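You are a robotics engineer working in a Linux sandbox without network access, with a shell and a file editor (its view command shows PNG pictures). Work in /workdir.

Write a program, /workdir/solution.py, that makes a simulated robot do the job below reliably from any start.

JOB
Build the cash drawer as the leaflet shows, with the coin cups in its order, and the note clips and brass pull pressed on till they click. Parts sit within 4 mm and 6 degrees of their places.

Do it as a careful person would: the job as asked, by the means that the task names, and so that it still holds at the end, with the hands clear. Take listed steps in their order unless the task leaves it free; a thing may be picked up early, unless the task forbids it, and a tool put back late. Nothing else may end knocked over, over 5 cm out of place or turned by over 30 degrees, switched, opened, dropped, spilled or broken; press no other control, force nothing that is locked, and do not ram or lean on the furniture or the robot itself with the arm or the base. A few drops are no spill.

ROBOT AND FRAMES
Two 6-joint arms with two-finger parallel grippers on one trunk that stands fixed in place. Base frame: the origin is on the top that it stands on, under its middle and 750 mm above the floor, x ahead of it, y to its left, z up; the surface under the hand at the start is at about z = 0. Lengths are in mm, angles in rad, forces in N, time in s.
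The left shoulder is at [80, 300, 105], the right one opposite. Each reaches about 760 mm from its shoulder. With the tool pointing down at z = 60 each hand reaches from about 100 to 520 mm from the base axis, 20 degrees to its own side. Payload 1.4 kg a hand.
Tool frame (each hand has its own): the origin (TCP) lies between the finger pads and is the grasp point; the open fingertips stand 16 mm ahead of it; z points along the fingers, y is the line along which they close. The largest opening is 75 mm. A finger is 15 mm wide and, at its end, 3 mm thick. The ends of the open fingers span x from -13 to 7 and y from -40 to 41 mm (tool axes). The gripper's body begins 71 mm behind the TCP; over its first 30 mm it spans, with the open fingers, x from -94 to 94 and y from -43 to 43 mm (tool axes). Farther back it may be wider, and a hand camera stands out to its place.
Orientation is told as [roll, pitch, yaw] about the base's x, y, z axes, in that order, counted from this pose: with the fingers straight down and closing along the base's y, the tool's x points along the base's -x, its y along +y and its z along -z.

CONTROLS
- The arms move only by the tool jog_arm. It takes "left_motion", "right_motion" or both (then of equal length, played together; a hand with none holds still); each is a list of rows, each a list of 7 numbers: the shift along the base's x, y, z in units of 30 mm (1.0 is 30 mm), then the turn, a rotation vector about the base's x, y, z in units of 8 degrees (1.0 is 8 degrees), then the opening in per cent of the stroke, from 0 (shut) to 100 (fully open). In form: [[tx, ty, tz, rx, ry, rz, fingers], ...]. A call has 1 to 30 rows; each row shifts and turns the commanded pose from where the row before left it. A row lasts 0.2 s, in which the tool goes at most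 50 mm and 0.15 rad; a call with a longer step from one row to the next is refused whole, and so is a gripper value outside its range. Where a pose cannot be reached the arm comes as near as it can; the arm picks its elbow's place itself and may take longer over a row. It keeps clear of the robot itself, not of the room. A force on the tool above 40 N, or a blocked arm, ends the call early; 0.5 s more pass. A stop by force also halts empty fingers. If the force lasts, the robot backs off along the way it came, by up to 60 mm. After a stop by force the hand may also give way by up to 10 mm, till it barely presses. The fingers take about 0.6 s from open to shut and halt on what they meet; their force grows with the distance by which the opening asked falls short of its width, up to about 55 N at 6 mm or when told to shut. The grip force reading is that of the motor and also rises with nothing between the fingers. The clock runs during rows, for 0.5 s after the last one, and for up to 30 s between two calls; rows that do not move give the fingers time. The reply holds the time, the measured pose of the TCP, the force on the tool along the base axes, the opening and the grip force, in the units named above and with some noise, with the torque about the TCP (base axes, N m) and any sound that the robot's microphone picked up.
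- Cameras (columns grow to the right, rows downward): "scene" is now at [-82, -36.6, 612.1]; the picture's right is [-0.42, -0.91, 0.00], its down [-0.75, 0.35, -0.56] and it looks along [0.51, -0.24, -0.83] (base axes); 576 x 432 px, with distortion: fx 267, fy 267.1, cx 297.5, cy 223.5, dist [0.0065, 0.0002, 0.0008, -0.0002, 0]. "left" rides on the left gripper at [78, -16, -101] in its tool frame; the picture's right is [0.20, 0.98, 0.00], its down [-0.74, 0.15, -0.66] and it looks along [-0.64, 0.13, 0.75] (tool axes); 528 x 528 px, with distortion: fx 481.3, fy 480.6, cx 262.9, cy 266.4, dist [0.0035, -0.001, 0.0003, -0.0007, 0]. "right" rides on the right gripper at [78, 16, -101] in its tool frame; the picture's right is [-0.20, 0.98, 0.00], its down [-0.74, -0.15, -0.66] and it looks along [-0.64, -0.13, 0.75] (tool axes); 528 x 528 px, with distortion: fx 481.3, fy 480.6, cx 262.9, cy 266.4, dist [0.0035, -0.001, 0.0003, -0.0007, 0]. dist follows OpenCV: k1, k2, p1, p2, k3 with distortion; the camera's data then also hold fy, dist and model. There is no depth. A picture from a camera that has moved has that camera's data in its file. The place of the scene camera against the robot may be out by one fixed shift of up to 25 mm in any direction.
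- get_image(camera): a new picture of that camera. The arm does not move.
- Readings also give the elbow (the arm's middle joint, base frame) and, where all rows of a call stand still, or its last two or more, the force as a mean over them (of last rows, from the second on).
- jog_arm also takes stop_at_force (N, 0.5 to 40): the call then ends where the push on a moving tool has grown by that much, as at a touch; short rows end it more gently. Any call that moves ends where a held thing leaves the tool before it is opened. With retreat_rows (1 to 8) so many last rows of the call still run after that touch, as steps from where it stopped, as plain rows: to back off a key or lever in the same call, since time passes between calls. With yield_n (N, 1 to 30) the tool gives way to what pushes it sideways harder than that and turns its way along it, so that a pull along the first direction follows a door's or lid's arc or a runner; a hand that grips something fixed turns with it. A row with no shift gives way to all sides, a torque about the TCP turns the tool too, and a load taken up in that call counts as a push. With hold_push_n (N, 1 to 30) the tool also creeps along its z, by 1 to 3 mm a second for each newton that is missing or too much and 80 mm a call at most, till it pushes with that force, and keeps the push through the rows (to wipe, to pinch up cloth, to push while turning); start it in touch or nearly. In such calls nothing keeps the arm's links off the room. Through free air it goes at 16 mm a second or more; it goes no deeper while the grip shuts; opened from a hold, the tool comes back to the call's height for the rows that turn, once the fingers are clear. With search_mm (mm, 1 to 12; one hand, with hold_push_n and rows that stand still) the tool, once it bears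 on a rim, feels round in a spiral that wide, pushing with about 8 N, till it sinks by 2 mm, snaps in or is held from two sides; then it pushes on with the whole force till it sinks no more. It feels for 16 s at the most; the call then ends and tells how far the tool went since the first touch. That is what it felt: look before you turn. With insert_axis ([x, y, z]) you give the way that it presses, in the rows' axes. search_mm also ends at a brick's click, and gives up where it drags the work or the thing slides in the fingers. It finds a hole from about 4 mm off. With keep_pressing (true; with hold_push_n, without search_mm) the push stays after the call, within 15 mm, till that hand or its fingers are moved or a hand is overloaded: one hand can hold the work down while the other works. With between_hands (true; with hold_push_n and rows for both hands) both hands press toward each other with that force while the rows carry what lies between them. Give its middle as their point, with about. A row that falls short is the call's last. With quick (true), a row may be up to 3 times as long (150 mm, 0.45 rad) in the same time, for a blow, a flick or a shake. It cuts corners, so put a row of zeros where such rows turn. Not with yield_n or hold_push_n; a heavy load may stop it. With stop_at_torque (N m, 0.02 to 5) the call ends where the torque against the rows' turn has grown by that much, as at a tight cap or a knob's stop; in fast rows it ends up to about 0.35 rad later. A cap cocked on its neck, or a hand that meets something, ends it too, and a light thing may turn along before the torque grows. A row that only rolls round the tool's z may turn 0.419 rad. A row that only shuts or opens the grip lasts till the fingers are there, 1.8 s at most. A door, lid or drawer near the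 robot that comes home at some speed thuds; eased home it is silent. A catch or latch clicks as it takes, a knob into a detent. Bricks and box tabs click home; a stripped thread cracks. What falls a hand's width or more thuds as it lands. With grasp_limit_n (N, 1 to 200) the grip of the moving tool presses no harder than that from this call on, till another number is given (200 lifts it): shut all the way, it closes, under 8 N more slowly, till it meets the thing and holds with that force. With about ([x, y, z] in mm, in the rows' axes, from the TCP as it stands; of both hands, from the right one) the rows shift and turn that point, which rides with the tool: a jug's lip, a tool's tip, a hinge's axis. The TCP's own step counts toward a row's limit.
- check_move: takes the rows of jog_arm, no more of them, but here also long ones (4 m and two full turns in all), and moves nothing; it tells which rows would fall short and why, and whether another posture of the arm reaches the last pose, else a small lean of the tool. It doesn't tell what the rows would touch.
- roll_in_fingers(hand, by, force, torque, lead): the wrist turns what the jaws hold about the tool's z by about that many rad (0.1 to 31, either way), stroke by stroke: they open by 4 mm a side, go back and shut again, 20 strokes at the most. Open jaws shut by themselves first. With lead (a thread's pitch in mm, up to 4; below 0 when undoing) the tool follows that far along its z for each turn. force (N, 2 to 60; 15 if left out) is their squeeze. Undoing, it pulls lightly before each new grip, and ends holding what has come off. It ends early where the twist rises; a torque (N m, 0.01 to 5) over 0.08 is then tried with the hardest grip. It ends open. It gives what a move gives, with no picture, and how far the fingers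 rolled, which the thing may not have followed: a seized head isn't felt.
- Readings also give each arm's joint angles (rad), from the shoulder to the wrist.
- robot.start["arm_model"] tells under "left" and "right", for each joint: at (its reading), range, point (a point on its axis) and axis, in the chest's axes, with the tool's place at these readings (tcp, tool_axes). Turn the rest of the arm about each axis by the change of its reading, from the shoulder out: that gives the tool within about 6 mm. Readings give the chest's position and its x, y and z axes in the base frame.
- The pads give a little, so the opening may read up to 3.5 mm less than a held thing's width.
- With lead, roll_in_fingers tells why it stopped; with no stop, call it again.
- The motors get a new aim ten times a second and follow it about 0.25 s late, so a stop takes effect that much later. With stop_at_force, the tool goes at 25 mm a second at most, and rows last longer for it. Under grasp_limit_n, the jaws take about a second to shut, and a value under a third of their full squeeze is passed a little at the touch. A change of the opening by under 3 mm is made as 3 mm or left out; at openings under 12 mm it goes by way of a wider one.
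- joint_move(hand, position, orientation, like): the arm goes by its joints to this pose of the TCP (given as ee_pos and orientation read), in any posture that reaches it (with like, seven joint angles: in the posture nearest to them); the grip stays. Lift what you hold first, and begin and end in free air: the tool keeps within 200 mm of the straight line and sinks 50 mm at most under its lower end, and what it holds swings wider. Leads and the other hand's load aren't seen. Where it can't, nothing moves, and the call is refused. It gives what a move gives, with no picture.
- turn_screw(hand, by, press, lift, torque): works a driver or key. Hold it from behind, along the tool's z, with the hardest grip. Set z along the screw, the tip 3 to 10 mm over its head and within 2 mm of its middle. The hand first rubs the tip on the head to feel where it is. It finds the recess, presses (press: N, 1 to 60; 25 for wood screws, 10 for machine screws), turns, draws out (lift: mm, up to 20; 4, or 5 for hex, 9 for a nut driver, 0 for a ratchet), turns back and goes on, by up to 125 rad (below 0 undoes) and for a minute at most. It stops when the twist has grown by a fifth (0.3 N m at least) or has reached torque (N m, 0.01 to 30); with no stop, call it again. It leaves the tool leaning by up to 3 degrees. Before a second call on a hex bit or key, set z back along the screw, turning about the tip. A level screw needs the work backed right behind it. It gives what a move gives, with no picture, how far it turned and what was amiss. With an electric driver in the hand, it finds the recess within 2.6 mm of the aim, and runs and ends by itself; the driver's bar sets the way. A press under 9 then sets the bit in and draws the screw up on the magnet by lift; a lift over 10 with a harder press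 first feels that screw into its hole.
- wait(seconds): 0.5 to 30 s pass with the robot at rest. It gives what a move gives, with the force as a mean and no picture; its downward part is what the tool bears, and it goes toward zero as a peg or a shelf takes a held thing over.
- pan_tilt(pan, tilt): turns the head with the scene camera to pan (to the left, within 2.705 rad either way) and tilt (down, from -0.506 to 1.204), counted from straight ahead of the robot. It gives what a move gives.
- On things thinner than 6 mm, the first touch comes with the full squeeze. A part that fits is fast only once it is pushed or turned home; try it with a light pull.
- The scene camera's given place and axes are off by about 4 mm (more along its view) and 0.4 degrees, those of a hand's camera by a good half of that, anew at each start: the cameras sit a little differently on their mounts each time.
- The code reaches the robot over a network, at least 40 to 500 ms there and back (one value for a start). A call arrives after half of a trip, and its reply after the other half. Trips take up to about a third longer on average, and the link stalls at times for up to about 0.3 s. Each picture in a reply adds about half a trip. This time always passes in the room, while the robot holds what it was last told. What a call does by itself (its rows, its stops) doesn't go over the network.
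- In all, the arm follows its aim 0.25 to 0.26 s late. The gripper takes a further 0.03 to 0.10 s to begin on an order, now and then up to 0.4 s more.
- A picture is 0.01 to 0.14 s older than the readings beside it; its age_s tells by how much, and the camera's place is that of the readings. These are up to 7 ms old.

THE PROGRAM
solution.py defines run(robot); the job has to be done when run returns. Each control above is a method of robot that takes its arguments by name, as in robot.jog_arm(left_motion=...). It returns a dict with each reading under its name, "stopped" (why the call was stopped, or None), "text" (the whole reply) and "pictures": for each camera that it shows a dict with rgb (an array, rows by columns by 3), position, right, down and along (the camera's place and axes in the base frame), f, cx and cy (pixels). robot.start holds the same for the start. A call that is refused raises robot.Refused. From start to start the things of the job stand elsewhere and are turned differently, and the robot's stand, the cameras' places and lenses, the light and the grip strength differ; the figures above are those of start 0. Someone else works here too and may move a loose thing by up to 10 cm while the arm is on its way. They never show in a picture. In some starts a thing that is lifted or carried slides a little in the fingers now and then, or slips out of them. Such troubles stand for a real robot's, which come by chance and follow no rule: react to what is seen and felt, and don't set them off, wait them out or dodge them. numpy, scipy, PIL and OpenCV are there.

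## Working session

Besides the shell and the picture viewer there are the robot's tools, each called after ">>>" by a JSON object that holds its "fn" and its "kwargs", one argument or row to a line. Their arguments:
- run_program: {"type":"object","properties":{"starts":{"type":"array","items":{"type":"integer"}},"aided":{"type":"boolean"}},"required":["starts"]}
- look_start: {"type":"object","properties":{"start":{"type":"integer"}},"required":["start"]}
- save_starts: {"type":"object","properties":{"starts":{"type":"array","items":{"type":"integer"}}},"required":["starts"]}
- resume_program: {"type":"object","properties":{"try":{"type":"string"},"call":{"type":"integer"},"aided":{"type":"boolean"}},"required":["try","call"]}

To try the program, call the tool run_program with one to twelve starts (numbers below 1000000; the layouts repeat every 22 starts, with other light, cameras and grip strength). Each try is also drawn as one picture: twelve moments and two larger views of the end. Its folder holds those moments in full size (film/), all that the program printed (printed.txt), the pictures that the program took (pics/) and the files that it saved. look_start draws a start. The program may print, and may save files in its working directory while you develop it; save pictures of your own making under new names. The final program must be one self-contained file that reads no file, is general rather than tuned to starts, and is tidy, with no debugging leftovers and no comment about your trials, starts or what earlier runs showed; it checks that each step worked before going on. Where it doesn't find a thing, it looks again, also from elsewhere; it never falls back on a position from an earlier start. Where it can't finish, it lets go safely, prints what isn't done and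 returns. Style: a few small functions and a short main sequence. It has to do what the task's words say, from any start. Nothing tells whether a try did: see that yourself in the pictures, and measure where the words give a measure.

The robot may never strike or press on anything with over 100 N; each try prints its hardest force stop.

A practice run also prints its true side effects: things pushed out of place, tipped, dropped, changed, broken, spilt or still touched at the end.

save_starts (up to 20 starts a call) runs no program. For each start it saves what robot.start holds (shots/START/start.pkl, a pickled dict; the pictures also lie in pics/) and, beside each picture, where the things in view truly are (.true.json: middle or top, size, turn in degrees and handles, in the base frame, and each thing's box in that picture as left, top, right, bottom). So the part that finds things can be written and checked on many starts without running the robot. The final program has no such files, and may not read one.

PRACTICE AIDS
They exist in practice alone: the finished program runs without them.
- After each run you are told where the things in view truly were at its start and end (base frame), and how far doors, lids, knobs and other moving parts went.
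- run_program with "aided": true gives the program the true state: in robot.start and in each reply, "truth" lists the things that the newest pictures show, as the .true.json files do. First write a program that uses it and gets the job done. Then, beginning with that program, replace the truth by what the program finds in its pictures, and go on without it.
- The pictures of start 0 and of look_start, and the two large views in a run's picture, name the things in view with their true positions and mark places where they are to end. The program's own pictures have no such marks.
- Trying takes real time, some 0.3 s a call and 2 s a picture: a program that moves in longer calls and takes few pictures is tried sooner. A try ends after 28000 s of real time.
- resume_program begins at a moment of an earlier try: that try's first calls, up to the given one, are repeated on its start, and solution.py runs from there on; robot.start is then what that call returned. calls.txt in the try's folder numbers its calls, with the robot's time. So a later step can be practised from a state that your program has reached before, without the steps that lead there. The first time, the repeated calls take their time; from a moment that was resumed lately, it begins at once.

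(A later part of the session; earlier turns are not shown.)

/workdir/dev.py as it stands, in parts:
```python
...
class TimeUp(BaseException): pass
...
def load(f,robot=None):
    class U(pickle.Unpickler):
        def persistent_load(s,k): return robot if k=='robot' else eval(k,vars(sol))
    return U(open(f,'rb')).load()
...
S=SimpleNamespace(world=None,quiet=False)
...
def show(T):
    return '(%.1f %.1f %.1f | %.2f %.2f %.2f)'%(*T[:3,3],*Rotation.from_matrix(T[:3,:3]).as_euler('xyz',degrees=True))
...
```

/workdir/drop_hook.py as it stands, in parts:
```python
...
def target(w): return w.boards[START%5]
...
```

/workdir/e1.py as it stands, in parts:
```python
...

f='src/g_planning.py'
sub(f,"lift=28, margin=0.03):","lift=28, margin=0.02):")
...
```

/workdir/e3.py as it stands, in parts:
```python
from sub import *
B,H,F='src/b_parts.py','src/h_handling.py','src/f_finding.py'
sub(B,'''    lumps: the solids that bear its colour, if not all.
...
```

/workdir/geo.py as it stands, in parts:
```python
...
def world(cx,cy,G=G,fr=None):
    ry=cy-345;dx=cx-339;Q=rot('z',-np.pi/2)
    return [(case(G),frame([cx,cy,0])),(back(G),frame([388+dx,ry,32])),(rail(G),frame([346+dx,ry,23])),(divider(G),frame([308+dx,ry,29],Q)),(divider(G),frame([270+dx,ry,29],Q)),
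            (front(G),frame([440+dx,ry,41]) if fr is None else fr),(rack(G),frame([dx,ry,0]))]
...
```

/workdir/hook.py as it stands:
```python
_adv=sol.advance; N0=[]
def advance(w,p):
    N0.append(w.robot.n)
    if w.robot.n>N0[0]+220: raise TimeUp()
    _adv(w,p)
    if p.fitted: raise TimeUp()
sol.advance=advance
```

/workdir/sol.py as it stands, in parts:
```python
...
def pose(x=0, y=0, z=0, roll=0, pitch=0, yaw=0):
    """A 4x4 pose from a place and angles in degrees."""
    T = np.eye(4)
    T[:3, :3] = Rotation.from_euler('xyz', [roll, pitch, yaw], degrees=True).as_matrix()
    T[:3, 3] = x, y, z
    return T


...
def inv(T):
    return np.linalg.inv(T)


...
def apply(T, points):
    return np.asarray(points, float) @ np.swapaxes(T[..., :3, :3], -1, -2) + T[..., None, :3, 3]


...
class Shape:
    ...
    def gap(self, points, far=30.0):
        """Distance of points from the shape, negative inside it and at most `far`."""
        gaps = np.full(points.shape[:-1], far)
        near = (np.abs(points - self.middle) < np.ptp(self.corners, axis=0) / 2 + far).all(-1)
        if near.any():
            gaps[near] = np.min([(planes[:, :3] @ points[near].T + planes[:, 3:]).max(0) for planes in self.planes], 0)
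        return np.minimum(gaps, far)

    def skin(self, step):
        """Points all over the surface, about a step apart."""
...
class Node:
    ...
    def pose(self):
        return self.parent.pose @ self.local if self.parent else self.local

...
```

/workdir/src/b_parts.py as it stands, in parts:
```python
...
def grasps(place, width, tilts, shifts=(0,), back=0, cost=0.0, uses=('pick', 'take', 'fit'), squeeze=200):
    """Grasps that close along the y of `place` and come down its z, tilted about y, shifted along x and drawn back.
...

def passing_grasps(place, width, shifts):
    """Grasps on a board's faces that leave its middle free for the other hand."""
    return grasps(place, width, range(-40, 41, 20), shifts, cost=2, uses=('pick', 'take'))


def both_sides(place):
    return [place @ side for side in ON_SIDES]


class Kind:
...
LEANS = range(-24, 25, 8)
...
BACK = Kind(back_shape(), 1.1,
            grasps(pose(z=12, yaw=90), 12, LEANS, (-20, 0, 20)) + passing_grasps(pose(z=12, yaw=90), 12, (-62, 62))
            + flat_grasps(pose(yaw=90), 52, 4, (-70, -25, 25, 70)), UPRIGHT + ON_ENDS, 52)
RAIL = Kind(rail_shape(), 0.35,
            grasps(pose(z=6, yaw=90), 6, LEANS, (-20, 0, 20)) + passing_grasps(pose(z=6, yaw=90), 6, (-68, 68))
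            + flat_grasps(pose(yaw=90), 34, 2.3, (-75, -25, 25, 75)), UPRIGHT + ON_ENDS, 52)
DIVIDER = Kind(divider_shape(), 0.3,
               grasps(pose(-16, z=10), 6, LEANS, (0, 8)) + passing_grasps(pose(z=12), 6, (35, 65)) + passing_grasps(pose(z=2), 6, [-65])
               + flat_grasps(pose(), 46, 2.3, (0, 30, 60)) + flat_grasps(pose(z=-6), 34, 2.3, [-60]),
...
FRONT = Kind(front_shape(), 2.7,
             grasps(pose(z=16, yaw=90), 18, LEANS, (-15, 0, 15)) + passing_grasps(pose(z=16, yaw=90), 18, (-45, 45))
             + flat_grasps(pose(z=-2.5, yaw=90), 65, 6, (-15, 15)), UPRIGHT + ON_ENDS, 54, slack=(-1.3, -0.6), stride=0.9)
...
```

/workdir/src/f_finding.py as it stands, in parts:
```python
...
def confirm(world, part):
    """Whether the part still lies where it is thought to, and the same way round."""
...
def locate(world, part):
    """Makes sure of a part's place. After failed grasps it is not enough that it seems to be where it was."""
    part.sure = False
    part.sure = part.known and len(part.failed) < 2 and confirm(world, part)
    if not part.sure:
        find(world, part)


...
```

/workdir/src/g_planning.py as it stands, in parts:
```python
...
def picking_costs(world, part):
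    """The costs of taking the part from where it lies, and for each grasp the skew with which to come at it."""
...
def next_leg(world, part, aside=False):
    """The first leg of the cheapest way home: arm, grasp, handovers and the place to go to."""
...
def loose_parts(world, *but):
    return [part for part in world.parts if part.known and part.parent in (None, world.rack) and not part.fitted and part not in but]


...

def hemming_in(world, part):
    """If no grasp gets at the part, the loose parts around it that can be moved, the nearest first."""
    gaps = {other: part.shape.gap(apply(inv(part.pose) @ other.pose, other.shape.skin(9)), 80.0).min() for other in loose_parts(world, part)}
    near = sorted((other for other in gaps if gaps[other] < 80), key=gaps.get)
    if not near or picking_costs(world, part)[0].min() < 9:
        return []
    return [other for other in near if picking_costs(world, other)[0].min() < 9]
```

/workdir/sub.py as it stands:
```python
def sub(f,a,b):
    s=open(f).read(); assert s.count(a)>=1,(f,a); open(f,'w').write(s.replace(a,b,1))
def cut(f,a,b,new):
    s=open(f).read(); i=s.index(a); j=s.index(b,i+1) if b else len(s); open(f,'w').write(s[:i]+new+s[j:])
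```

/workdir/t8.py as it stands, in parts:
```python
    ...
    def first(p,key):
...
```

```bash
cd /workdir; cat dev.py build.py; cat lg.sh; cat drop_hook.py; cat sub.py; cat ms.py; cat st.py
```

```text
"""development wrapper: logging, checkpoints, truth"""
import os
os.environ.setdefault('OPENBLAS_NUM_THREADS','1')
import sys,pickle,time,io,copy,numpy as np,cv2
import sol
from sol import *
np.set_printoptions(precision=2,suppress=True,linewidth=200)
REG={id(v):k for k,v in vars(sol).items() if k.isupper() and isinstance(v,(Kind,Shape))}
REG.update({id(g):'%s.grasps[%d]'%(k,i) for k,v in vars(sol).items() if k.isupper() and hasattr(v,'grasps') for i,g in enumerate(v.grasps)})
REG.update({id(v.shape):k+'.shape' for k,v in vars(sol).items() if k.isupper() and hasattr(v,'grasps')})
T0,CAP=time.time(),5400
class TimeUp(BaseException): pass
class Proxy:
    def __init__(s,robot,n=0): s._r=robot; s.start=robot.start; s.Refused=robot.Refused; s.n=n; s.truth=robot.start.get('truth'); s.t=0; s.pic=None
    def __getattr__(s,k):
        f=getattr(s._r,k)
        def g(**kw):
            if time.time()-T0>CAP or os.path.exists('/workdir/stop') or os.path.exists('stop'): raise TimeUp()
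            try: r=f(**kw)
            except s.Refused as e: print('   REFUSED',k,s.n,e); s.n+=1; raise
            s.n+=1
            if isinstance(r,dict):
                if r.get('truth'): s.truth=r['truth']; s.truthn=s.n if k=='get_image' else 0
                s.t=r.get('time_s',s.t)
                if k=='get_image': s.pic=r['pictures'][kw['camera']]; s.picn=s.n; s.cam=kw['camera']
                elif k in('jog_arm','joint_move'):
                    extra=[l for l in r['text'].split('\n') if l and not l.startswith(('left_','right_','left j','right j','chest','head','time_s'))]
                    if extra: print('   [%d] %s'%(s.n,' / '.join(extra)[:300]))
            return r
        return g
View.__getstate__=lambda s:{**vars(s),'maps':{}}
class P(pickle.Pickler):
    def persistent_id(s,o):
        if isinstance(o,Proxy) or type(o).__name__=='R': return 'robot'
        return REG.get(id(o))
def dump(o,f):
    with open(f,'wb') as h: P(h).dump(o)
def load(f,robot=None):
    class U(pickle.Unpickler):
        def persistent_load(s,k): return robot if k=='robot' else eval(k,vars(sol))
    return U(open(f,'rb')).load()
def overlay(view,bodies=None,scale=1):
    im=cv2.resize(view.rgb,None,fx=scale,fy=scale,interpolation=cv2.INTER_CUBIC)
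    m=cv2.resize(view.open,None,fx=scale,fy=scale,interpolation=cv2.INTER_NEAREST)==0; im[m]=im[m]//2+[40,0,0]
    bodies=bodies or [n for n,_ in view.scene if isinstance(n,Body) and n.known]
    if bodies:
        o=view.outline(bodies,piece=8)
        for uv,t,w,b in zip(o.pixels,o.along,o.weight,o.body):
            p,q=[tuple(np.round(((uv+k*t*.55+.5)*scale-.5)*16).astype(int)) for k in(-1,1)]
            cv2.line(im,p,q,(0,255,0) if bodies[b].sure else (255,0,255),1,cv2.LINE_AA,4)
    return im if view.size[0]!=view.size[1] else im[::-1,::-1]
S=SimpleNamespace(world=None,quiet=False)
_fit,_snap=sol.fit,World.snap
def snap(self,arm=None):
    v=_snap(self,arm); r=self.robot
    if isinstance(r,Proxy):
        pic=dict(r.pic); pic['rgb']=cv2.imencode('.png',pic['rgb'])[1]; v.n=r.n
        keep,self.overview=self.overview,None; dump((self,arm,pic),'v%04d.pkl'%r.n); self.overview=keep
    return v
def fit(view,bodies,*a,**k):
    t=time.time(); before=view.camera.pose; loc={b:b.local for b in bodies}; out=_fit(view,bodies,*a,**k)
    d=to_twist(inv(before)@view.camera.pose); n=getattr(view,'n',0)
    def moved(b):
        e=to_twist(inv(loc[b])@b.local); return '' if norm(e[:3])<.5 and norm(e[3:])<.01 else ' d%.1f/%.1f'%(norm(e[:3]),np.degrees(norm(e[3:])))
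    if not S.quiet: print('  fit %d cam %.1fmm %.2fdeg %.1fs '%(n,norm(d[:3]),np.degrees(norm(d[3:])),time.time()-t)+', '.join('%s %.2f/%d%s'%(b.name[:7],s,w,moved(b)) for b,(s,w) in out.items() if w>1))
    if n and S.quiet!=2: cv2.imwrite('o%04d.jpg'%n,overlay(view)[...,::-1],[1,92])
    return out
sol.fit=fit; World.snap=snap
def replay(f):
    """world and view as they were when the picture was taken"""
    class R:
        def get_image(s,camera): return {'pictures':{camera:pic}}
    w,arm,pic=load(f,R()); pic['rgb']=cv2.imdecode(pic['rgb'],1)
    return w,arm,_snap(w,arm)
def checkpoint(w,tag,extra=None):
    dump((w,extra),'ck%04d.pkl'%w.robot.n); print('CHECKPOINT',tag,w.robot.n,'t=%.0f'%w.robot.t)
def resume(robot,run,n):
    w,e=load('/workdir/runs/%s/ck%04d.pkl'%(run,n),Proxy(robot,n)); S.world=w
    return w,e
def show(T):
    return '(%.1f %.1f %.1f | %.2f %.2f %.2f)'%(*T[:3,3],*Rotation.from_matrix(T[:3,:3]).as_euler('xyz',degrees=True))
def calib(a):
    x=a.kalman.x; print(' ',a.side,'b',x[a.shift],'d',np.degrees(x[a.offset]),'k',x[a.scale]*100,'mount',x[a.camera.slots]*[1,1,1,57,57,57])
def truth_pose(t):
    T=pose(*t['centre'],yaw=t['yaw']+90); n=t['name']
    if 'cup' in n: return T@pose(z=-27)
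    if 'clip' in n: return T@pose(39,0,17.5)
    if 'pull' in n: return T@pose(6.2,0,7)
    if 'divider' in n: return T@pose(yaw=-90)
    return T
def seed(w,things):
    """places from the truth"""
    by=lambda k:[t for t in things if k in t['name']]
    d=min(by('divider'),key=lambda t:t['centre'][0])['centre']; cx,cy=d[0]+69,d[1]+345
    w.jig.lay(pose(cx,cy),[.01,.01,.01,0,0,0]); w.case.lay(pose(cx,cy),[.1,.1,.01,0,0,.02],w.jig); w.rack.lay(pose(cx+21,cy-345),[3,3,.01,0,0,.5]); w.holder.lay(pose(cx+127,cy+315),[3,3,.01,0,0,.5])
    w.leaflet.lay(pose(cx+180,cy-240),[1,1,0,0,0,1])
    for b,t in zip(w.boards,by('back')+by('rail')+by('divider')+by('front')):
        b.lay(truth_pose(t),[.7,2,.1,.1,1,.3],w.rack if abs(t['centre'][1]-cy+345)<10 and t['centre'][0]>cx-100 else None)
    for b,t in list(zip(w.cups,by('cup')))+list(zip(w.clips,by('clip')))+list(zip([w.pull],by('pull'))):
        T=truth_pose(t)
        if b.kind is CLIP and t['centre'][2]<16: T=pose(*t['centre'],yaw=t['yaw']+90)@pose(roll=90)@pose(39,0,17.5)
        b.lay(T,[4,4,.3,.3,.3,4])
    for b in w.bodies: b.sure=b.known

LOG=[]
_follow=Arm.follow
def follow(a,way,speed=40,force=np.zeros(3),still=1,free=False):
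    q0=a.q
    try: out=_follow(a,way,speed,force,still,free)
    except Trouble: print('FOLLOW FAILED from',q0,'to',way[-1],'at',a.q,'cmd',a.command,show(a.pose)); raise
    return out
Arm.follow=follow
def wrap(name,before=None,after=None):
    f=getattr(sol,name)
    def g(*a,**k):
        if before: before(*a,**k)
        out=f(*a,**k)
        if after: after(out,*a,**k)
        return out
    setattr(sol,name,g); globals()[name]=g
def off(w,p): return show(inv(w.case.pose@p.goal)@p.pose) if p.goal is not None else ''
def at(w): return '[%d]'%w.robot.n if isinstance(w.robot,Proxy) else ''
KEY={'back board':'back','cross rail':'rail','oak front':'front','brass pull':'pull','note clip':'clip','divider':'divider'}
def err(w,p):
    '''truth minus estimate, from the newest picture'''
    r=w.robot
    if not getattr(r,'truth',None) or getattr(r,'truthn',0)!=r.n: return ''
    ts=[t for t in r.truth if KEY.get(p.name,'cup') in t['name']]
    if not ts: return 'T none'
    t=min(ts,key=lambda t:norm(t['centre']-p.middle)); yaw=np.degrees(np.arctan2(p.pose[1,0],p.pose[0,0]))-(0 if p.kind is DIVIDER else 90)
    return 'T(%.1f %.1f %.1f|%.0f t%d) C(%.1f %.1f)'%(*(t['centre']-p.middle),(t['yaw']-yaw+90)%180-90,t['tilt'],w.case.pose[0,3]-339,(w.case.pose[1,3]+40)%50-25)
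def timed(name,say):
    f=getattr(sol,name)
    def g(*a,**k):
        t=time.time(); out=f(*a,**k); print(say(out,*a,**k),'%.0fs'%(time.time()-t)); return out
    setattr(sol,name,g); globals()[name]=g
def tilt(T): return np.degrees(np.arccos(np.clip(-T[2,2],-1,1)))
timed('next_leg',lambda l,w,p,aside=False:'LEG %s %s %s grasp %d w%d c%.1f tilt %.0f skew %d -> %s'%(p.name,'ASIDE'*aside,l.arm.side,l.grasp.number,l.grasp.width,l.grasp.cost,tilt(p.pose@l.grasp.pose),[s is l.skew for s in SKEWS].index(True),'PASS '*len(l.passes)+('home tilt %.0f'%tilt(w.case.pose@p.goal@l.grasp.pose) if l.place is None else show(l.place))))
wrap('look_at_load',None,lambda o,w,a:print('   in hand',at(w),show(a.load.local@a.grasp.pose),'off',off(w,a.load),err(w,a.load)))
wrap('hold',lambda a,p,g:print(' hold',at(a),'width',a.width,show(inv(p.pose@g.pose)@a.pose)))
wrap('work_in',None,lambda o,w,a,u=0:print('   WORKED to %.1f'%o,at(w),off(w,a.load)))
wrap('step_down',None,lambda o,w,a,s,d=9:print('   step',at(w),s,'top %.1f'%o[2],off(w,a.load),'F %.0f %.0f %.0f'%tuple(a.force),err(w,a.load)))
wrap('wedge_in',None,lambda o,w,a:print('   wedged',at(w),off(w,a.load),'F %.0f %.0f %.0f'%tuple(a.force)))
wrap('peck',lambda w,a,s,h:print('   peck',at(w),s))
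wrap('come_over',None,lambda o,w,a,p,t:print('   over',at(w),err(w,p)))
wrap('find',lambda w,p:print('find',p.name,at(w)),lambda o,w,p:print('FOUND',p.name,at(w),show(p.pose)))
wrap('calibrate',None,lambda o,w,a:calib(a))
wrap('locate',lambda w,p:print('locate',p.name,at(w)),lambda o,w,p:print('LOCATED',p.name,at(w),show(p.pose)))
wrap('confirm',None,lambda o,w,p:o or print(' NOT CONFIRMED',p.name,at(w)))
wrap('examine',lambda w,p,x,e:print(' examine',x,at(w)))
import traceback
wrap('recover',lambda w,p:(isinstance(sys.exc_info()[1],(Trouble,type(None))) or traceback.print_exc(file=sys.stdout),print('RECOVER',at(w),[(a.side,a.width,bool(a.load)) for a in w.arms]),dump((w,None),'tr%04d.pkl'%w.robot.n)))
wrap('pass_over',lambda w,a,o:print('PASS',at(w)),lambda r,w,a,o:print('PASSED',at(w),a.q,a.other.q))
wrap('meeting',None,lambda q,w,a,T,g,c=None:c or print('  meeting grasp %d %s'%([x is g for x in a.load.kind.grasps].index(True),q)))
wrap('read_leaflet',None,lambda o,w:(setattr(w,'read',True),print('LEAFLET',[c.colour for c in sorted(w.cups,key=lambda c:-c.goal[1,3])],at(w))))
wrap('has_moved',None,lambda o,w,v,p:o and print('HAS MOVED',p.name,at(w)))
wrap('get_ready',None,lambda o,w:checkpoint(w,'ready'))
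wrap('advance',None,lambda o,w,p:p.fitted and checkpoint(w,'FITTED '+p.name))
wrap('fit_in',lambda w,a:setattr(S,'p',a.load),lambda o,w,a:print(' PLACED',at(w),S.p.sure,S.p.clicked,off(w,S.p),'%.1f'%norm(astray(w,S.p)).max(),err(w,S.p)))
_wp=sol.weigh_poses
def weigh_poses(w,v,p,*a):
    q=S.quiet; S.quiet=2
    try: tr=_wp(w,v,p,*a)
    finally: S.quiet=q
    if tr and not q:
        second=max([x.score for x in tr if apart(p,x.pose,tr[0].pose)>10],default=0)
        print('  weigh %d %.2f/%d score %d rival %d'%(getattr(v,'n',0),tr[0].share,tr[0].weight,tr[0].score,second),show(tr[0].pose),'' if looks_right(w,v,p,tr[0].pose) else 'COLOUR')
    return tr
sol.weigh_poses=weigh_poses
_tb=sol.try_board
def try_board(*a):
    q=S.quiet; S.quiet=2
    try: t=_tb(*a)
    finally: S.quiet=q
    if t.score>8*len(a[1]) and not q: print('  board %d views %.2f/%d score %d'%(len(a[1]),t.share,t.weight,t.score),show(t.pose))
    return t
sol.try_board=try_board
wrap('examine_board',lambda w,p,x,e:print(' examine',x,at(w)))
_tp=sol.try_pose
def try_pose(*a,**k):
    q=S.quiet; S.quiet=2
    try: return _tp(*a,**k)
    finally: S.quiet=q
sol.try_pose=try_pose
_push=Arm.push
def push(a,force=0):
    _push(a,force)
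    if force: print('   press',at(a),force,off(S.world,a.load) if a.load else show(a.pose),'F',a.force)
Arm.push=push
_travel=World.travel
def travel(w,a,goal,**k):
    try: return _travel(w,a,goal,**k)
    except Trouble as e:
        print('TRAVEL FAILED',e,at(w),a.side,a.q,show(a.pose),'->',goal,show(a.forward(goal)),'room',w.room(a,np.array([a.q,goal])))
        if isinstance(w.robot,Proxy): dump((w,a,goal),'travel%d.pkl'%w.robot.n)
        raise
World.travel=travel
_init=World.__init__
def init(w,r): _init(w,r); S.world=w
World.__init__=init
def main(robot):
    import traceback
    out=sys.stdout; sys.stdout=open('log.txt','w',buffering=1); t0=time.time()
    try:
        if os.path.exists('/workdir/from.txt'):
            r,f=[l.split() for l in open('/workdir/from.txt') if l.split()[0].split('start')[1]==os.getcwd().split('start')[1].split('_')[0]][0]; robot=Proxy(robot,int(f[2:])); w,_=load('/workdir/runs/%s/%s.pkl'%(r,f),robot); S.world=w
            sol.World=lambda r:(setattr(sol,'World',World),w)[1]; sol.get_ready=lambda w:f[:2]=='tr' and sol.recover(w,[p for p in w.parts if not p.fitted][0])
            for b in w.bodies: b.patience=26
            if hasattr(w,'read'): sol.read_leaflet=lambda w:0
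        else: robot=Proxy(robot)
        if os.path.exists('/workdir/hook.py'): exec(open('/workdir/hook.py').read(),globals())
        sol.run(robot)
    except TimeUp: print('TIME UP')
    except Exception: traceback.print_exc(file=sys.stdout)
    print('END t=%.0f calls=%d real=%.0f cpu=%.0f'%(robot.t,robot.n,time.time()-t0,time.process_time()))
    sys.stdout=out; print(''.join(open('log.txt').readlines()[-2:]))
import glob,sys
src=''.join(open(f).read() for f in sorted(glob.glob('/workdir/src/*.py')))
open('/workdir/sol.py','w').write(src)
if len(sys.argv)>1: open('/workdir/solution.py','w').write(src)
# usage: lg.sh RUN [pattern-to-drop]
grep -v "^  fit\|^$\|^locate\|   in hand\|\] aim \|   press \|^ hold\|CHECKPOINT\|${2:-zzzz}" runs/$1/log.txt | cut -c1-${3:-150}
START=int(os.getcwd().split('start')[1]); D=SimpleNamespace(armed=False,done=False,rnd=np.random.default_rng(START))
def target(w): return w.boards[START%5]
_pick=sol.pick
def pick(w,p,leg):
    _pick(w,p,leg)
    if p is target(w) and not D.done: D.armed=True
sol.pick=pick
_send=Arm.send
def send(a,commands,**o):
    if D.armed and a.load and len(commands)>6:
        D.armed=False; D.done=True; r=int(D.rnd.integers(1,min(13,len(commands)-2))); load,a.load=a.load,None
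        _send(a,commands[:r]); g=a.grip; a.grip=(a.width+10)/.75; _send(a,commands[r:r+2]); a.grip=g; _send(a,[a.command]*3); a.load=load
        print('DROPPED',load.name,'row',r,'of',len(commands),show(load.pose),'width',a.width); raise Trouble('it slipped out of the fingers')
    return _send(a,commands,**o)
Arm.send=send
def sub(f,a,b):
    s=open(f).read(); assert s.count(a)>=1,(f,a); open(f,'w').write(s.replace(a,b,1))
def cut(f,a,b,new):
    s=open(f).read(); i=s.index(a); j=s.index(b,i+1) if b else len(s); open(f,'w').write(s[:i]+new+s[j:])
import sys,cv2,numpy as np
run=sys.argv[1]; ns=sys.argv[2:]; ims=[]
for n in ns:
    im=cv2.imread('runs/%s/o%04d.jpg'%(run,int(n)))
    if im is None: print('no',n); continue
    im=cv2.copyMakeBorder(im,0,528-im.shape[0],0,576-im.shape[1],0); cv2.putText(im,n,(3,16),0,.6,(0,255,255),2); ims.append(im)
c=min(3,len(ims)); ims+=[ims[0]*0]*(-len(ims)%c)
cv2.imwrite('tmp/a.png',cv2.vconcat([cv2.hconcat(ims[i:i+c]) for i in range(0,len(ims),c)]))
import sys,re,glob
rows=[]
for f in sorted(glob.glob('runs/%s*/log.txt'%sys.argv[1])):
    s=f.split('start')[1].split('/')[0]; name=None; steps=[]
    for l in open(f):
        if l.startswith('LEG'): name=l.split()[1:3]; name='cup' if 'cup' in name else ' '.join(name)[:7]; arm=('L' if ' left ' in l else 'R')+l.split('home tilt')[-1].split()[0][:2]; steps=[]
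        m=re.match(r'   step \[(\d+)\] \[.*?\] top (\S+) \((\S+) (\S+) (\S+) \| (\S+) (\S+) (\S+)\)',l)
        if m: steps.append([float(x) for x in m.groups()])
        if l.startswith(('   slide','   peck')): steps.append(None)
        if 'WORKED' in l:
            out='';n=0;last=None
            for k,st in enumerate(steps):
                if st is None:
                    if not n: out+=' B%.0f(%.1f,%.1f)'%(last[1],last[2],last[3]); h=last[1]
                    n+=1
                else:
                    if n and st[1]<h-3: out+='x%d>(%.1f,%.1f)'%(n,st[2],st[3]); n=0
                    last=st
            if n: out+='x%d FAIL'%n
            rows.append((name,s,arm,out,last)); steps=[]
for name in sorted({r[0] for r in rows}):
    rs=[r for r in rows if r[0]==name]; ok=[r for r in rs if not r[3]]
    print(name,len(rs),'direct',len(ok),' '.join('%.1f,%.1f/%.0f'%(r[4][2],r[4][3],r[4][1]) for r in ok[:int(sys.argv[2]) if len(sys.argv)>2 else 12]))
    for r in rs:
        if r[3]: print('   ',r[1],r[2],'[%d]'%r[4][0],r[3],'end %.1f,%.1f/%.0f'%(r[4][2],r[4][3],r[4][1]))
```

```bash
cd /workdir; cat > e.py <<'EOF'
from sub import *
sub('src/f_finding.py','''    """Makes sure of a part's place. After failed grasps it is not enough that it seems to be where it was."""
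    part.sure = False
    part.sure = part.known and len(part.failed) < 2 and confirm(world, part)''','''    """Makes sure of a part's place. After failed grasps it is not enough that it seems to be where it was."""
    part.sure = False
    part.sure = part.known and len(part.failed) < (1 if part in world.boards else 2) and confirm(world, part)''')
cut('src/g_planning.py','def hemming_in(',None,'''def cost_without(world, part, others):
    """What it would cost to pick the part up if some other parts were not there."""
    for other in others:
        other.known = False
    cost = picking_costs(world, part)[0].min()
    for other in others:
        other.known = True
    return min(cost, 99)


def can_make_way(world, part):
    with suppress(Trouble):
        return cost_without(world, part, []) < 9 and next_leg(world, part, aside=True)


def hemming_in(world, part):
    """If the part is hard to get at, the loose parts around it whose going would help, the most helpful first."""
    gaps = {other: part.shape.gap(apply(inv(part.pose) @ other.pose, other.shape.skin(9)), 80.0).min() for other in loose_parts(world, part)}
    now = cost_without(world, part, [])
    near = [other for other in sorted(gaps, key=gaps.get) if now > 9 and gaps[other] < 80 and can_make_way(world, other)]
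    if cost_without(world, part, near) > now - 8:
        return []
    return sorted(near, key=lambda other: cost_without(world, part, [other]))
''')
sub('src/b_parts.py','''def passing_grasps(place, width, shifts):
    """Grasps on a board's faces that leave its middle free for the other hand."""
    return grasps(place, width, range(-40, 41, 20), shifts, cost=2, uses=('pick', 'take'))
''','''def passing_grasps(place, width, shifts):
    """Grasps on a board's faces that leave its middle free for the other hand."""
    return grasps(place, width, range(-40, 41, 20), shifts, cost=2, uses=('pick', 'take'))


def face_grasps(place, width, shifts):
    """Grasps on a board's faces near its middle, and shallow ones for when something stands close by."""
    return grasps(place, width, LEANS, shifts) + grasps(place @ pose(z=13), width, (-16, 0, 16), cost=12)
''')
sub('src/b_parts.py','grasps(pose(z=12, yaw=90), 12, LEANS, (-20, 0, 20))','face_grasps(pose(z=12, yaw=90), 12, (-20, 0, 20))')
sub('src/b_parts.py','grasps(pose(z=6, yaw=90), 6, LEANS, (-20, 0, 20))','face_grasps(pose(z=6, yaw=90), 6, (-20, 0, 20))')
sub('src/b_parts.py','grasps(pose(-16, z=10), 6, LEANS, (0, 8))','face_grasps(pose(-16, z=10), 6, (0, 8))')
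sub('src/b_parts.py','grasps(pose(z=16, yaw=90), 18, LEANS, (-15, 0, 15))','face_grasps(pose(z=16, yaw=90), 18, (-15, 0, 15))')
EOF
python e.py; python build.py; grep -v "^  fit\|^$" runs/044_start8/log.txt | cut -c1-170 | head -80; ls runs/044_start8/*.pkl | grep -v "/v0"
```

```text
RECOVER [136] [('left', 75.0, False), ('right', 0.0, True)]
FOLLOW FAILED from [-0.65  0.53  1.07  1.48  1.55  0.99] to [-0.65  0.53  1.07  1.48  1.55  0.99] at [-0.65  0.53  1.07  1.48  1.55  0.98] cmd [-0.65  0.52  1.07  1.48  1
locate back board [141]
 NOT CONFIRMED back board [145]
find back board [145]
 examine [ 383.43 -526.45   45.  ] [145]
  board 2 views 0.84/131 score 34 (363.0 -512.9 28.2 | 179.99 -66.96 -0.57)
  board 2 views 0.84/133 score 50 (363.0 -512.9 28.2 | -0.02 -66.95 -0.56)
  board 2 views 0.84/130 score 33 (363.0 -512.9 28.2 | 179.98 -66.96 -0.57)
  board 2 views 0.84/132 score 49 (363.0 -512.9 28.2 | -0.03 -66.95 -0.56)
  board 3 views 0.83/183 score 67 (363.0 -512.9 28.2 | -0.01 -66.97 -0.57)
  board 3 views 0.83/181 score 46 (363.0 -512.9 28.3 | 179.99 -66.98 -0.58)
  board 3 views 0.83/184 score 68 (363.0 -512.9 28.2 | -0.01 -66.97 -0.57)
  board 3 views 0.83/180 score 45 (363.0 -512.9 28.3 | 179.98 -66.98 -0.57)
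  board 3 views 0.83/182 score 67 (363.0 -512.9 28.2 | -0.02 -66.97 -0.57)
FOUND back board [151] (363.0 -512.9 28.2 | -0.01 -66.97 -0.57)
LOCATED back board [151] (363.0 -512.9 28.2 | -0.01 -66.97 -0.57)
LEG back board  right grasp 281 w52 c12.8 tilt 6 skew 0 -> PASS PASS home tilt 73 6s
   over [159] T(8.1 -0.5 -0.9|1 t66) C(-5.6 0.8)
back board: the fingers shut to 17.4 mm
RECOVER [163] [('left', 75.0, False), ('right', 17.4, False)]
locate back board [167]
LOCATED back board [171] (361.3 -509.2 24.1 | 2.65 -66.31 -2.22)
LEG divider ASIDE right grasp 12 w6 c0.0 tilt 0 skew 0 -> (480.0 -240.0 23.0 | 0.00 0.00 -91.24) 7s
   over [179] T(8.3 -0.9 -0.2|1 t0) C(-5.6 0.7)
 hold [183] width 5.3 (0.5 -0.4 2.0 | 0.24 0.28 0.23)
   in hand [185] (-0.4 0.0 -2.5 | -0.31 -0.32 -0.07) off (-23.5 -391.4 24.6 | -0.57 0.26 -90.07) T(8.0 -0.6 -0.6|1 t1) C(-5.6 0.7)
   in hand [187] (-0.5 0.0 -2.0 | -0.21 -0.18 -0.24) off (155.3 -123.8 17.4 | 0.14 -0.25 -89.28) T(5.6 1.5 -1.4|-0 t3) C(-5.6 0.7)
back board: no grasp takes it to its place
RECOVER [197] [('left', 75.0, False), ('right', 74.6, False)]
locate back board [197]
LOCATED back board [201] (354.5 -513.0 25.1 | -5.14 -69.70 4.76)
LEG back board  right grasp 281 w52 c12.8 tilt 4 skew 0 -> PASS PASS home tilt 73 1s
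   over [209] T(-1.0 0.4 7.0|-10 t0) C(-5.5 0.7)
back board: the fingers shut to 17.2 mm
RECOVER [214] [('left', 75.0, False), ('right', 17.2, False)]
locate back board [218]
find back board [218]
 examine [ 356.96 -512.37   36.01] [218]
  board 2 views 0.68/180 score 38 (347.0 -561.5 41.1 | 0.85 0.23 -0.35)
  board 2 views 0.68/172 score 25 (347.1 -561.7 41.1 | -0.71 -0.26 179.66)
  board 2 views 0.70/192 score 44 (348.3 -585.8 46.1 | -179.43 4.85 179.60)
  board 2 views 0.68/185 score 27 (348.5 -585.9 45.4 | 179.25 -4.89 -0.44)
  board 2 views 0.72/201 score 38 (348.3 -554.4 44.0 | -3.42 3.74 179.81)
  board 2 views 0.71/166 score 30 (349.4 -554.3 38.0 | 173.21 3.78 -179.97)
  board 2 views 0.63/218 score 34 (381.5 -564.2 45.1 | 19.44 -86.10 -19.62)
  board 2 views 0.69/194 score 43 (348.5 -586.1 45.6 | -179.41 4.98 179.59)
  board 2 views 0.68/188 score 27 (348.5 -585.9 45.4 | 179.24 -4.93 -0.43)
  board 2 views 0.59/185 score 23 (347.4 -592.3 49.2 | 1.97 -3.96 -0.49)
  board 3 views 0.67/281 score 56 (348.7 -586.8 44.1 | -179.55 4.99 179.57)
  board 3 views 0.60/307 score 39 (348.4 -557.9 43.8 | 1.57 -3.75 -0.31)
  board 3 views 0.70/280 score 48 (348.4 -556.0 43.8 | 0.13 3.73 179.54)
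  board 3 views 0.71/256 score 64 (348.4 -561.3 43.9 | 179.91 3.85 179.61)
  board 3 views 0.63/291 score 30 (348.4 -558.5 44.1 | -178.70 -3.86 -0.31)
  board 3 views 0.56/295 score 25 (348.5 -552.2 42.7 | 4.80 -3.64 -0.13)
  board 3 views 0.68/282 score 41 (348.4 -554.2 44.3 | -0.40 3.81 179.61)
  board 3 views 0.67/282 score 57 (348.7 -586.8 44.1 | -179.55 4.99 179.57)
  board 3 views 0.63/291 score 28 (348.6 -586.3 44.2 | 179.47 -4.87 -0.47)
  board 4 views 0.68/326 score 70 (347.1 -562.5 43.7 | -179.64 0.75 179.51)
  board 4 views 0.58/401 score 45 (346.8 -559.7 43.2 | 0.70 -0.04 -0.30)
  board 4 views 0.65/357 score 39 (347.1 -561.1 43.0 | -0.33 0.14 179.67)
  board 4 views 0.67/363 score 73 (348.7 -586.8 44.0 | -179.64 5.00 179.56)
  board 4 views 0.61/397 score 33 (348.6 -586.4 44.0 | 179.56 -4.88 -0.47)
  board 4 views 0.82/348 score 124 (347.2 -511.9 43.4 | -0.06 -0.48 -0.41)
  board 4 views 0.80/298 score 76 (347.5 -511.9 43.4 | 0.08 0.86 179.56)
  board 4 views 0.75/282 score 81 (347.3 -516.2 43.9 | 179.68 0.75 179.69)
  board 4 views 0.82/315 score 89 (347.2 -511.9 43.5 | 179.95 -0.50 -0.42)
  board 4 views 0.71/364 score 87 (348.9 -561.9 43.9 | -179.81 4.95 179.61)
  board 4 views 0.65/400 score 49 (348.8 -562.4 43.8 | 179.75 -4.80 -0.40)
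  board 4 views 0.63/434 score 68 (348.8 -562.3 43.8 | -0.20 -4.80 -0.39)
  board 4 views 0.69/385 score 61 (349.0 -556.1 43.6 | 0.11 4.71 179.60)
FOUND back board [226] (347.2 -511.9 43.4 | -0.06 -0.48 -0.41)
LOCATED back board [226] (347.2 -511.9 43.4 | -0.06 -0.48 -0.41)
locate oak front [230]
LOCATED oak front [232] (432.0 -510.8 40.8 | -0.02 -0.10 -0.65)
back board: no grasp takes it to its place
RECOVER [232] [('left', 75.0, False), ('right', 74.8, False)]
locate back board [236]
LOCATED back board [238] (347.3 -511.9 43.5 | -0.07 -0.75 -0.40)
locate oak front [242]
runs/044_start8/tr0136.pkl
runs/044_start8/tr0163.pkl
runs/044_start8/tr0197.pkl
runs/044_start8/tr0214.pkl
runs/044_start8/tr0232.pkl
runs/044_start8/tr0244.pkl
runs/044_start8/tr0256.pkl
runs/044_start8/tr0268.pkl
runs/044_start8/tr0280.pkl
runs/044_start8/tr0292.pkl
runs/044_start8/tr0304.pkl
runs/044_start8/tr0316.pkl
runs/044_start8/tr0328.pkl
```

```bash
cd /workdir; cat > x29.py <<'EOF'
from dev import *
import time
w,_=load(sys.argv[1]); S.world=w
p=[p for p in w.parts if not p.fitted][0]; p.failed=[]
print(p.name,show(p.pose))
t=time.time(); c=picking_costs(w,p)[0]; print(c.min(),c.argmin()%c.shape[1],time.time()-t)
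t=time.time(); print([o.name for o in hemming_in(w,p)],time.time()-t)
next_leg(w,p)
EOF
python x29.py runs/044_start8/tr0232.pkl; python x29.py runs/044_start8/tr0163.pkl
```

```text
back board (347.3 -511.9 43.5 | -0.06 -0.70 -0.39)
6.000390924046784 45 0.09238624572753906
[] 0.18467354774475098
LEG back board  right grasp 45 w12 c12.0 tilt 1 skew 0 -> home tilt 0 5s
back board (362.9 -512.5 28.9 | -0.15 -67.18 -0.52)
7.505458060125866 295 0.15527796745300293
[] 0.3104240894317627
LEG back board  right grasp 287 w52 c12.8 tilt 6 skew 0 -> PASS PASS home tilt 73 7s
```

```bash
cd /workdir; rm from.txt; cat drop_hook.py > hook.py; cat >> hook.py <<'EOF'
_adv=sol.advance; N0=[]
def advance(w,p):
    if D.done: N0.append(w.robot.n)
    if N0 and w.robot.n>N0[0]+260: raise TimeUp()
    _adv(w,p)
    if D.done and target(w).fitted: raise TimeUp()
sol.advance=advance
EOF
cp hook.py drop2_hook.py; cp -r src old/src_045; df -h /workdir | tail -1; du -sh runs
```

```text
/dev/vda        252G   18G   64G  22% /
15G	runs
```

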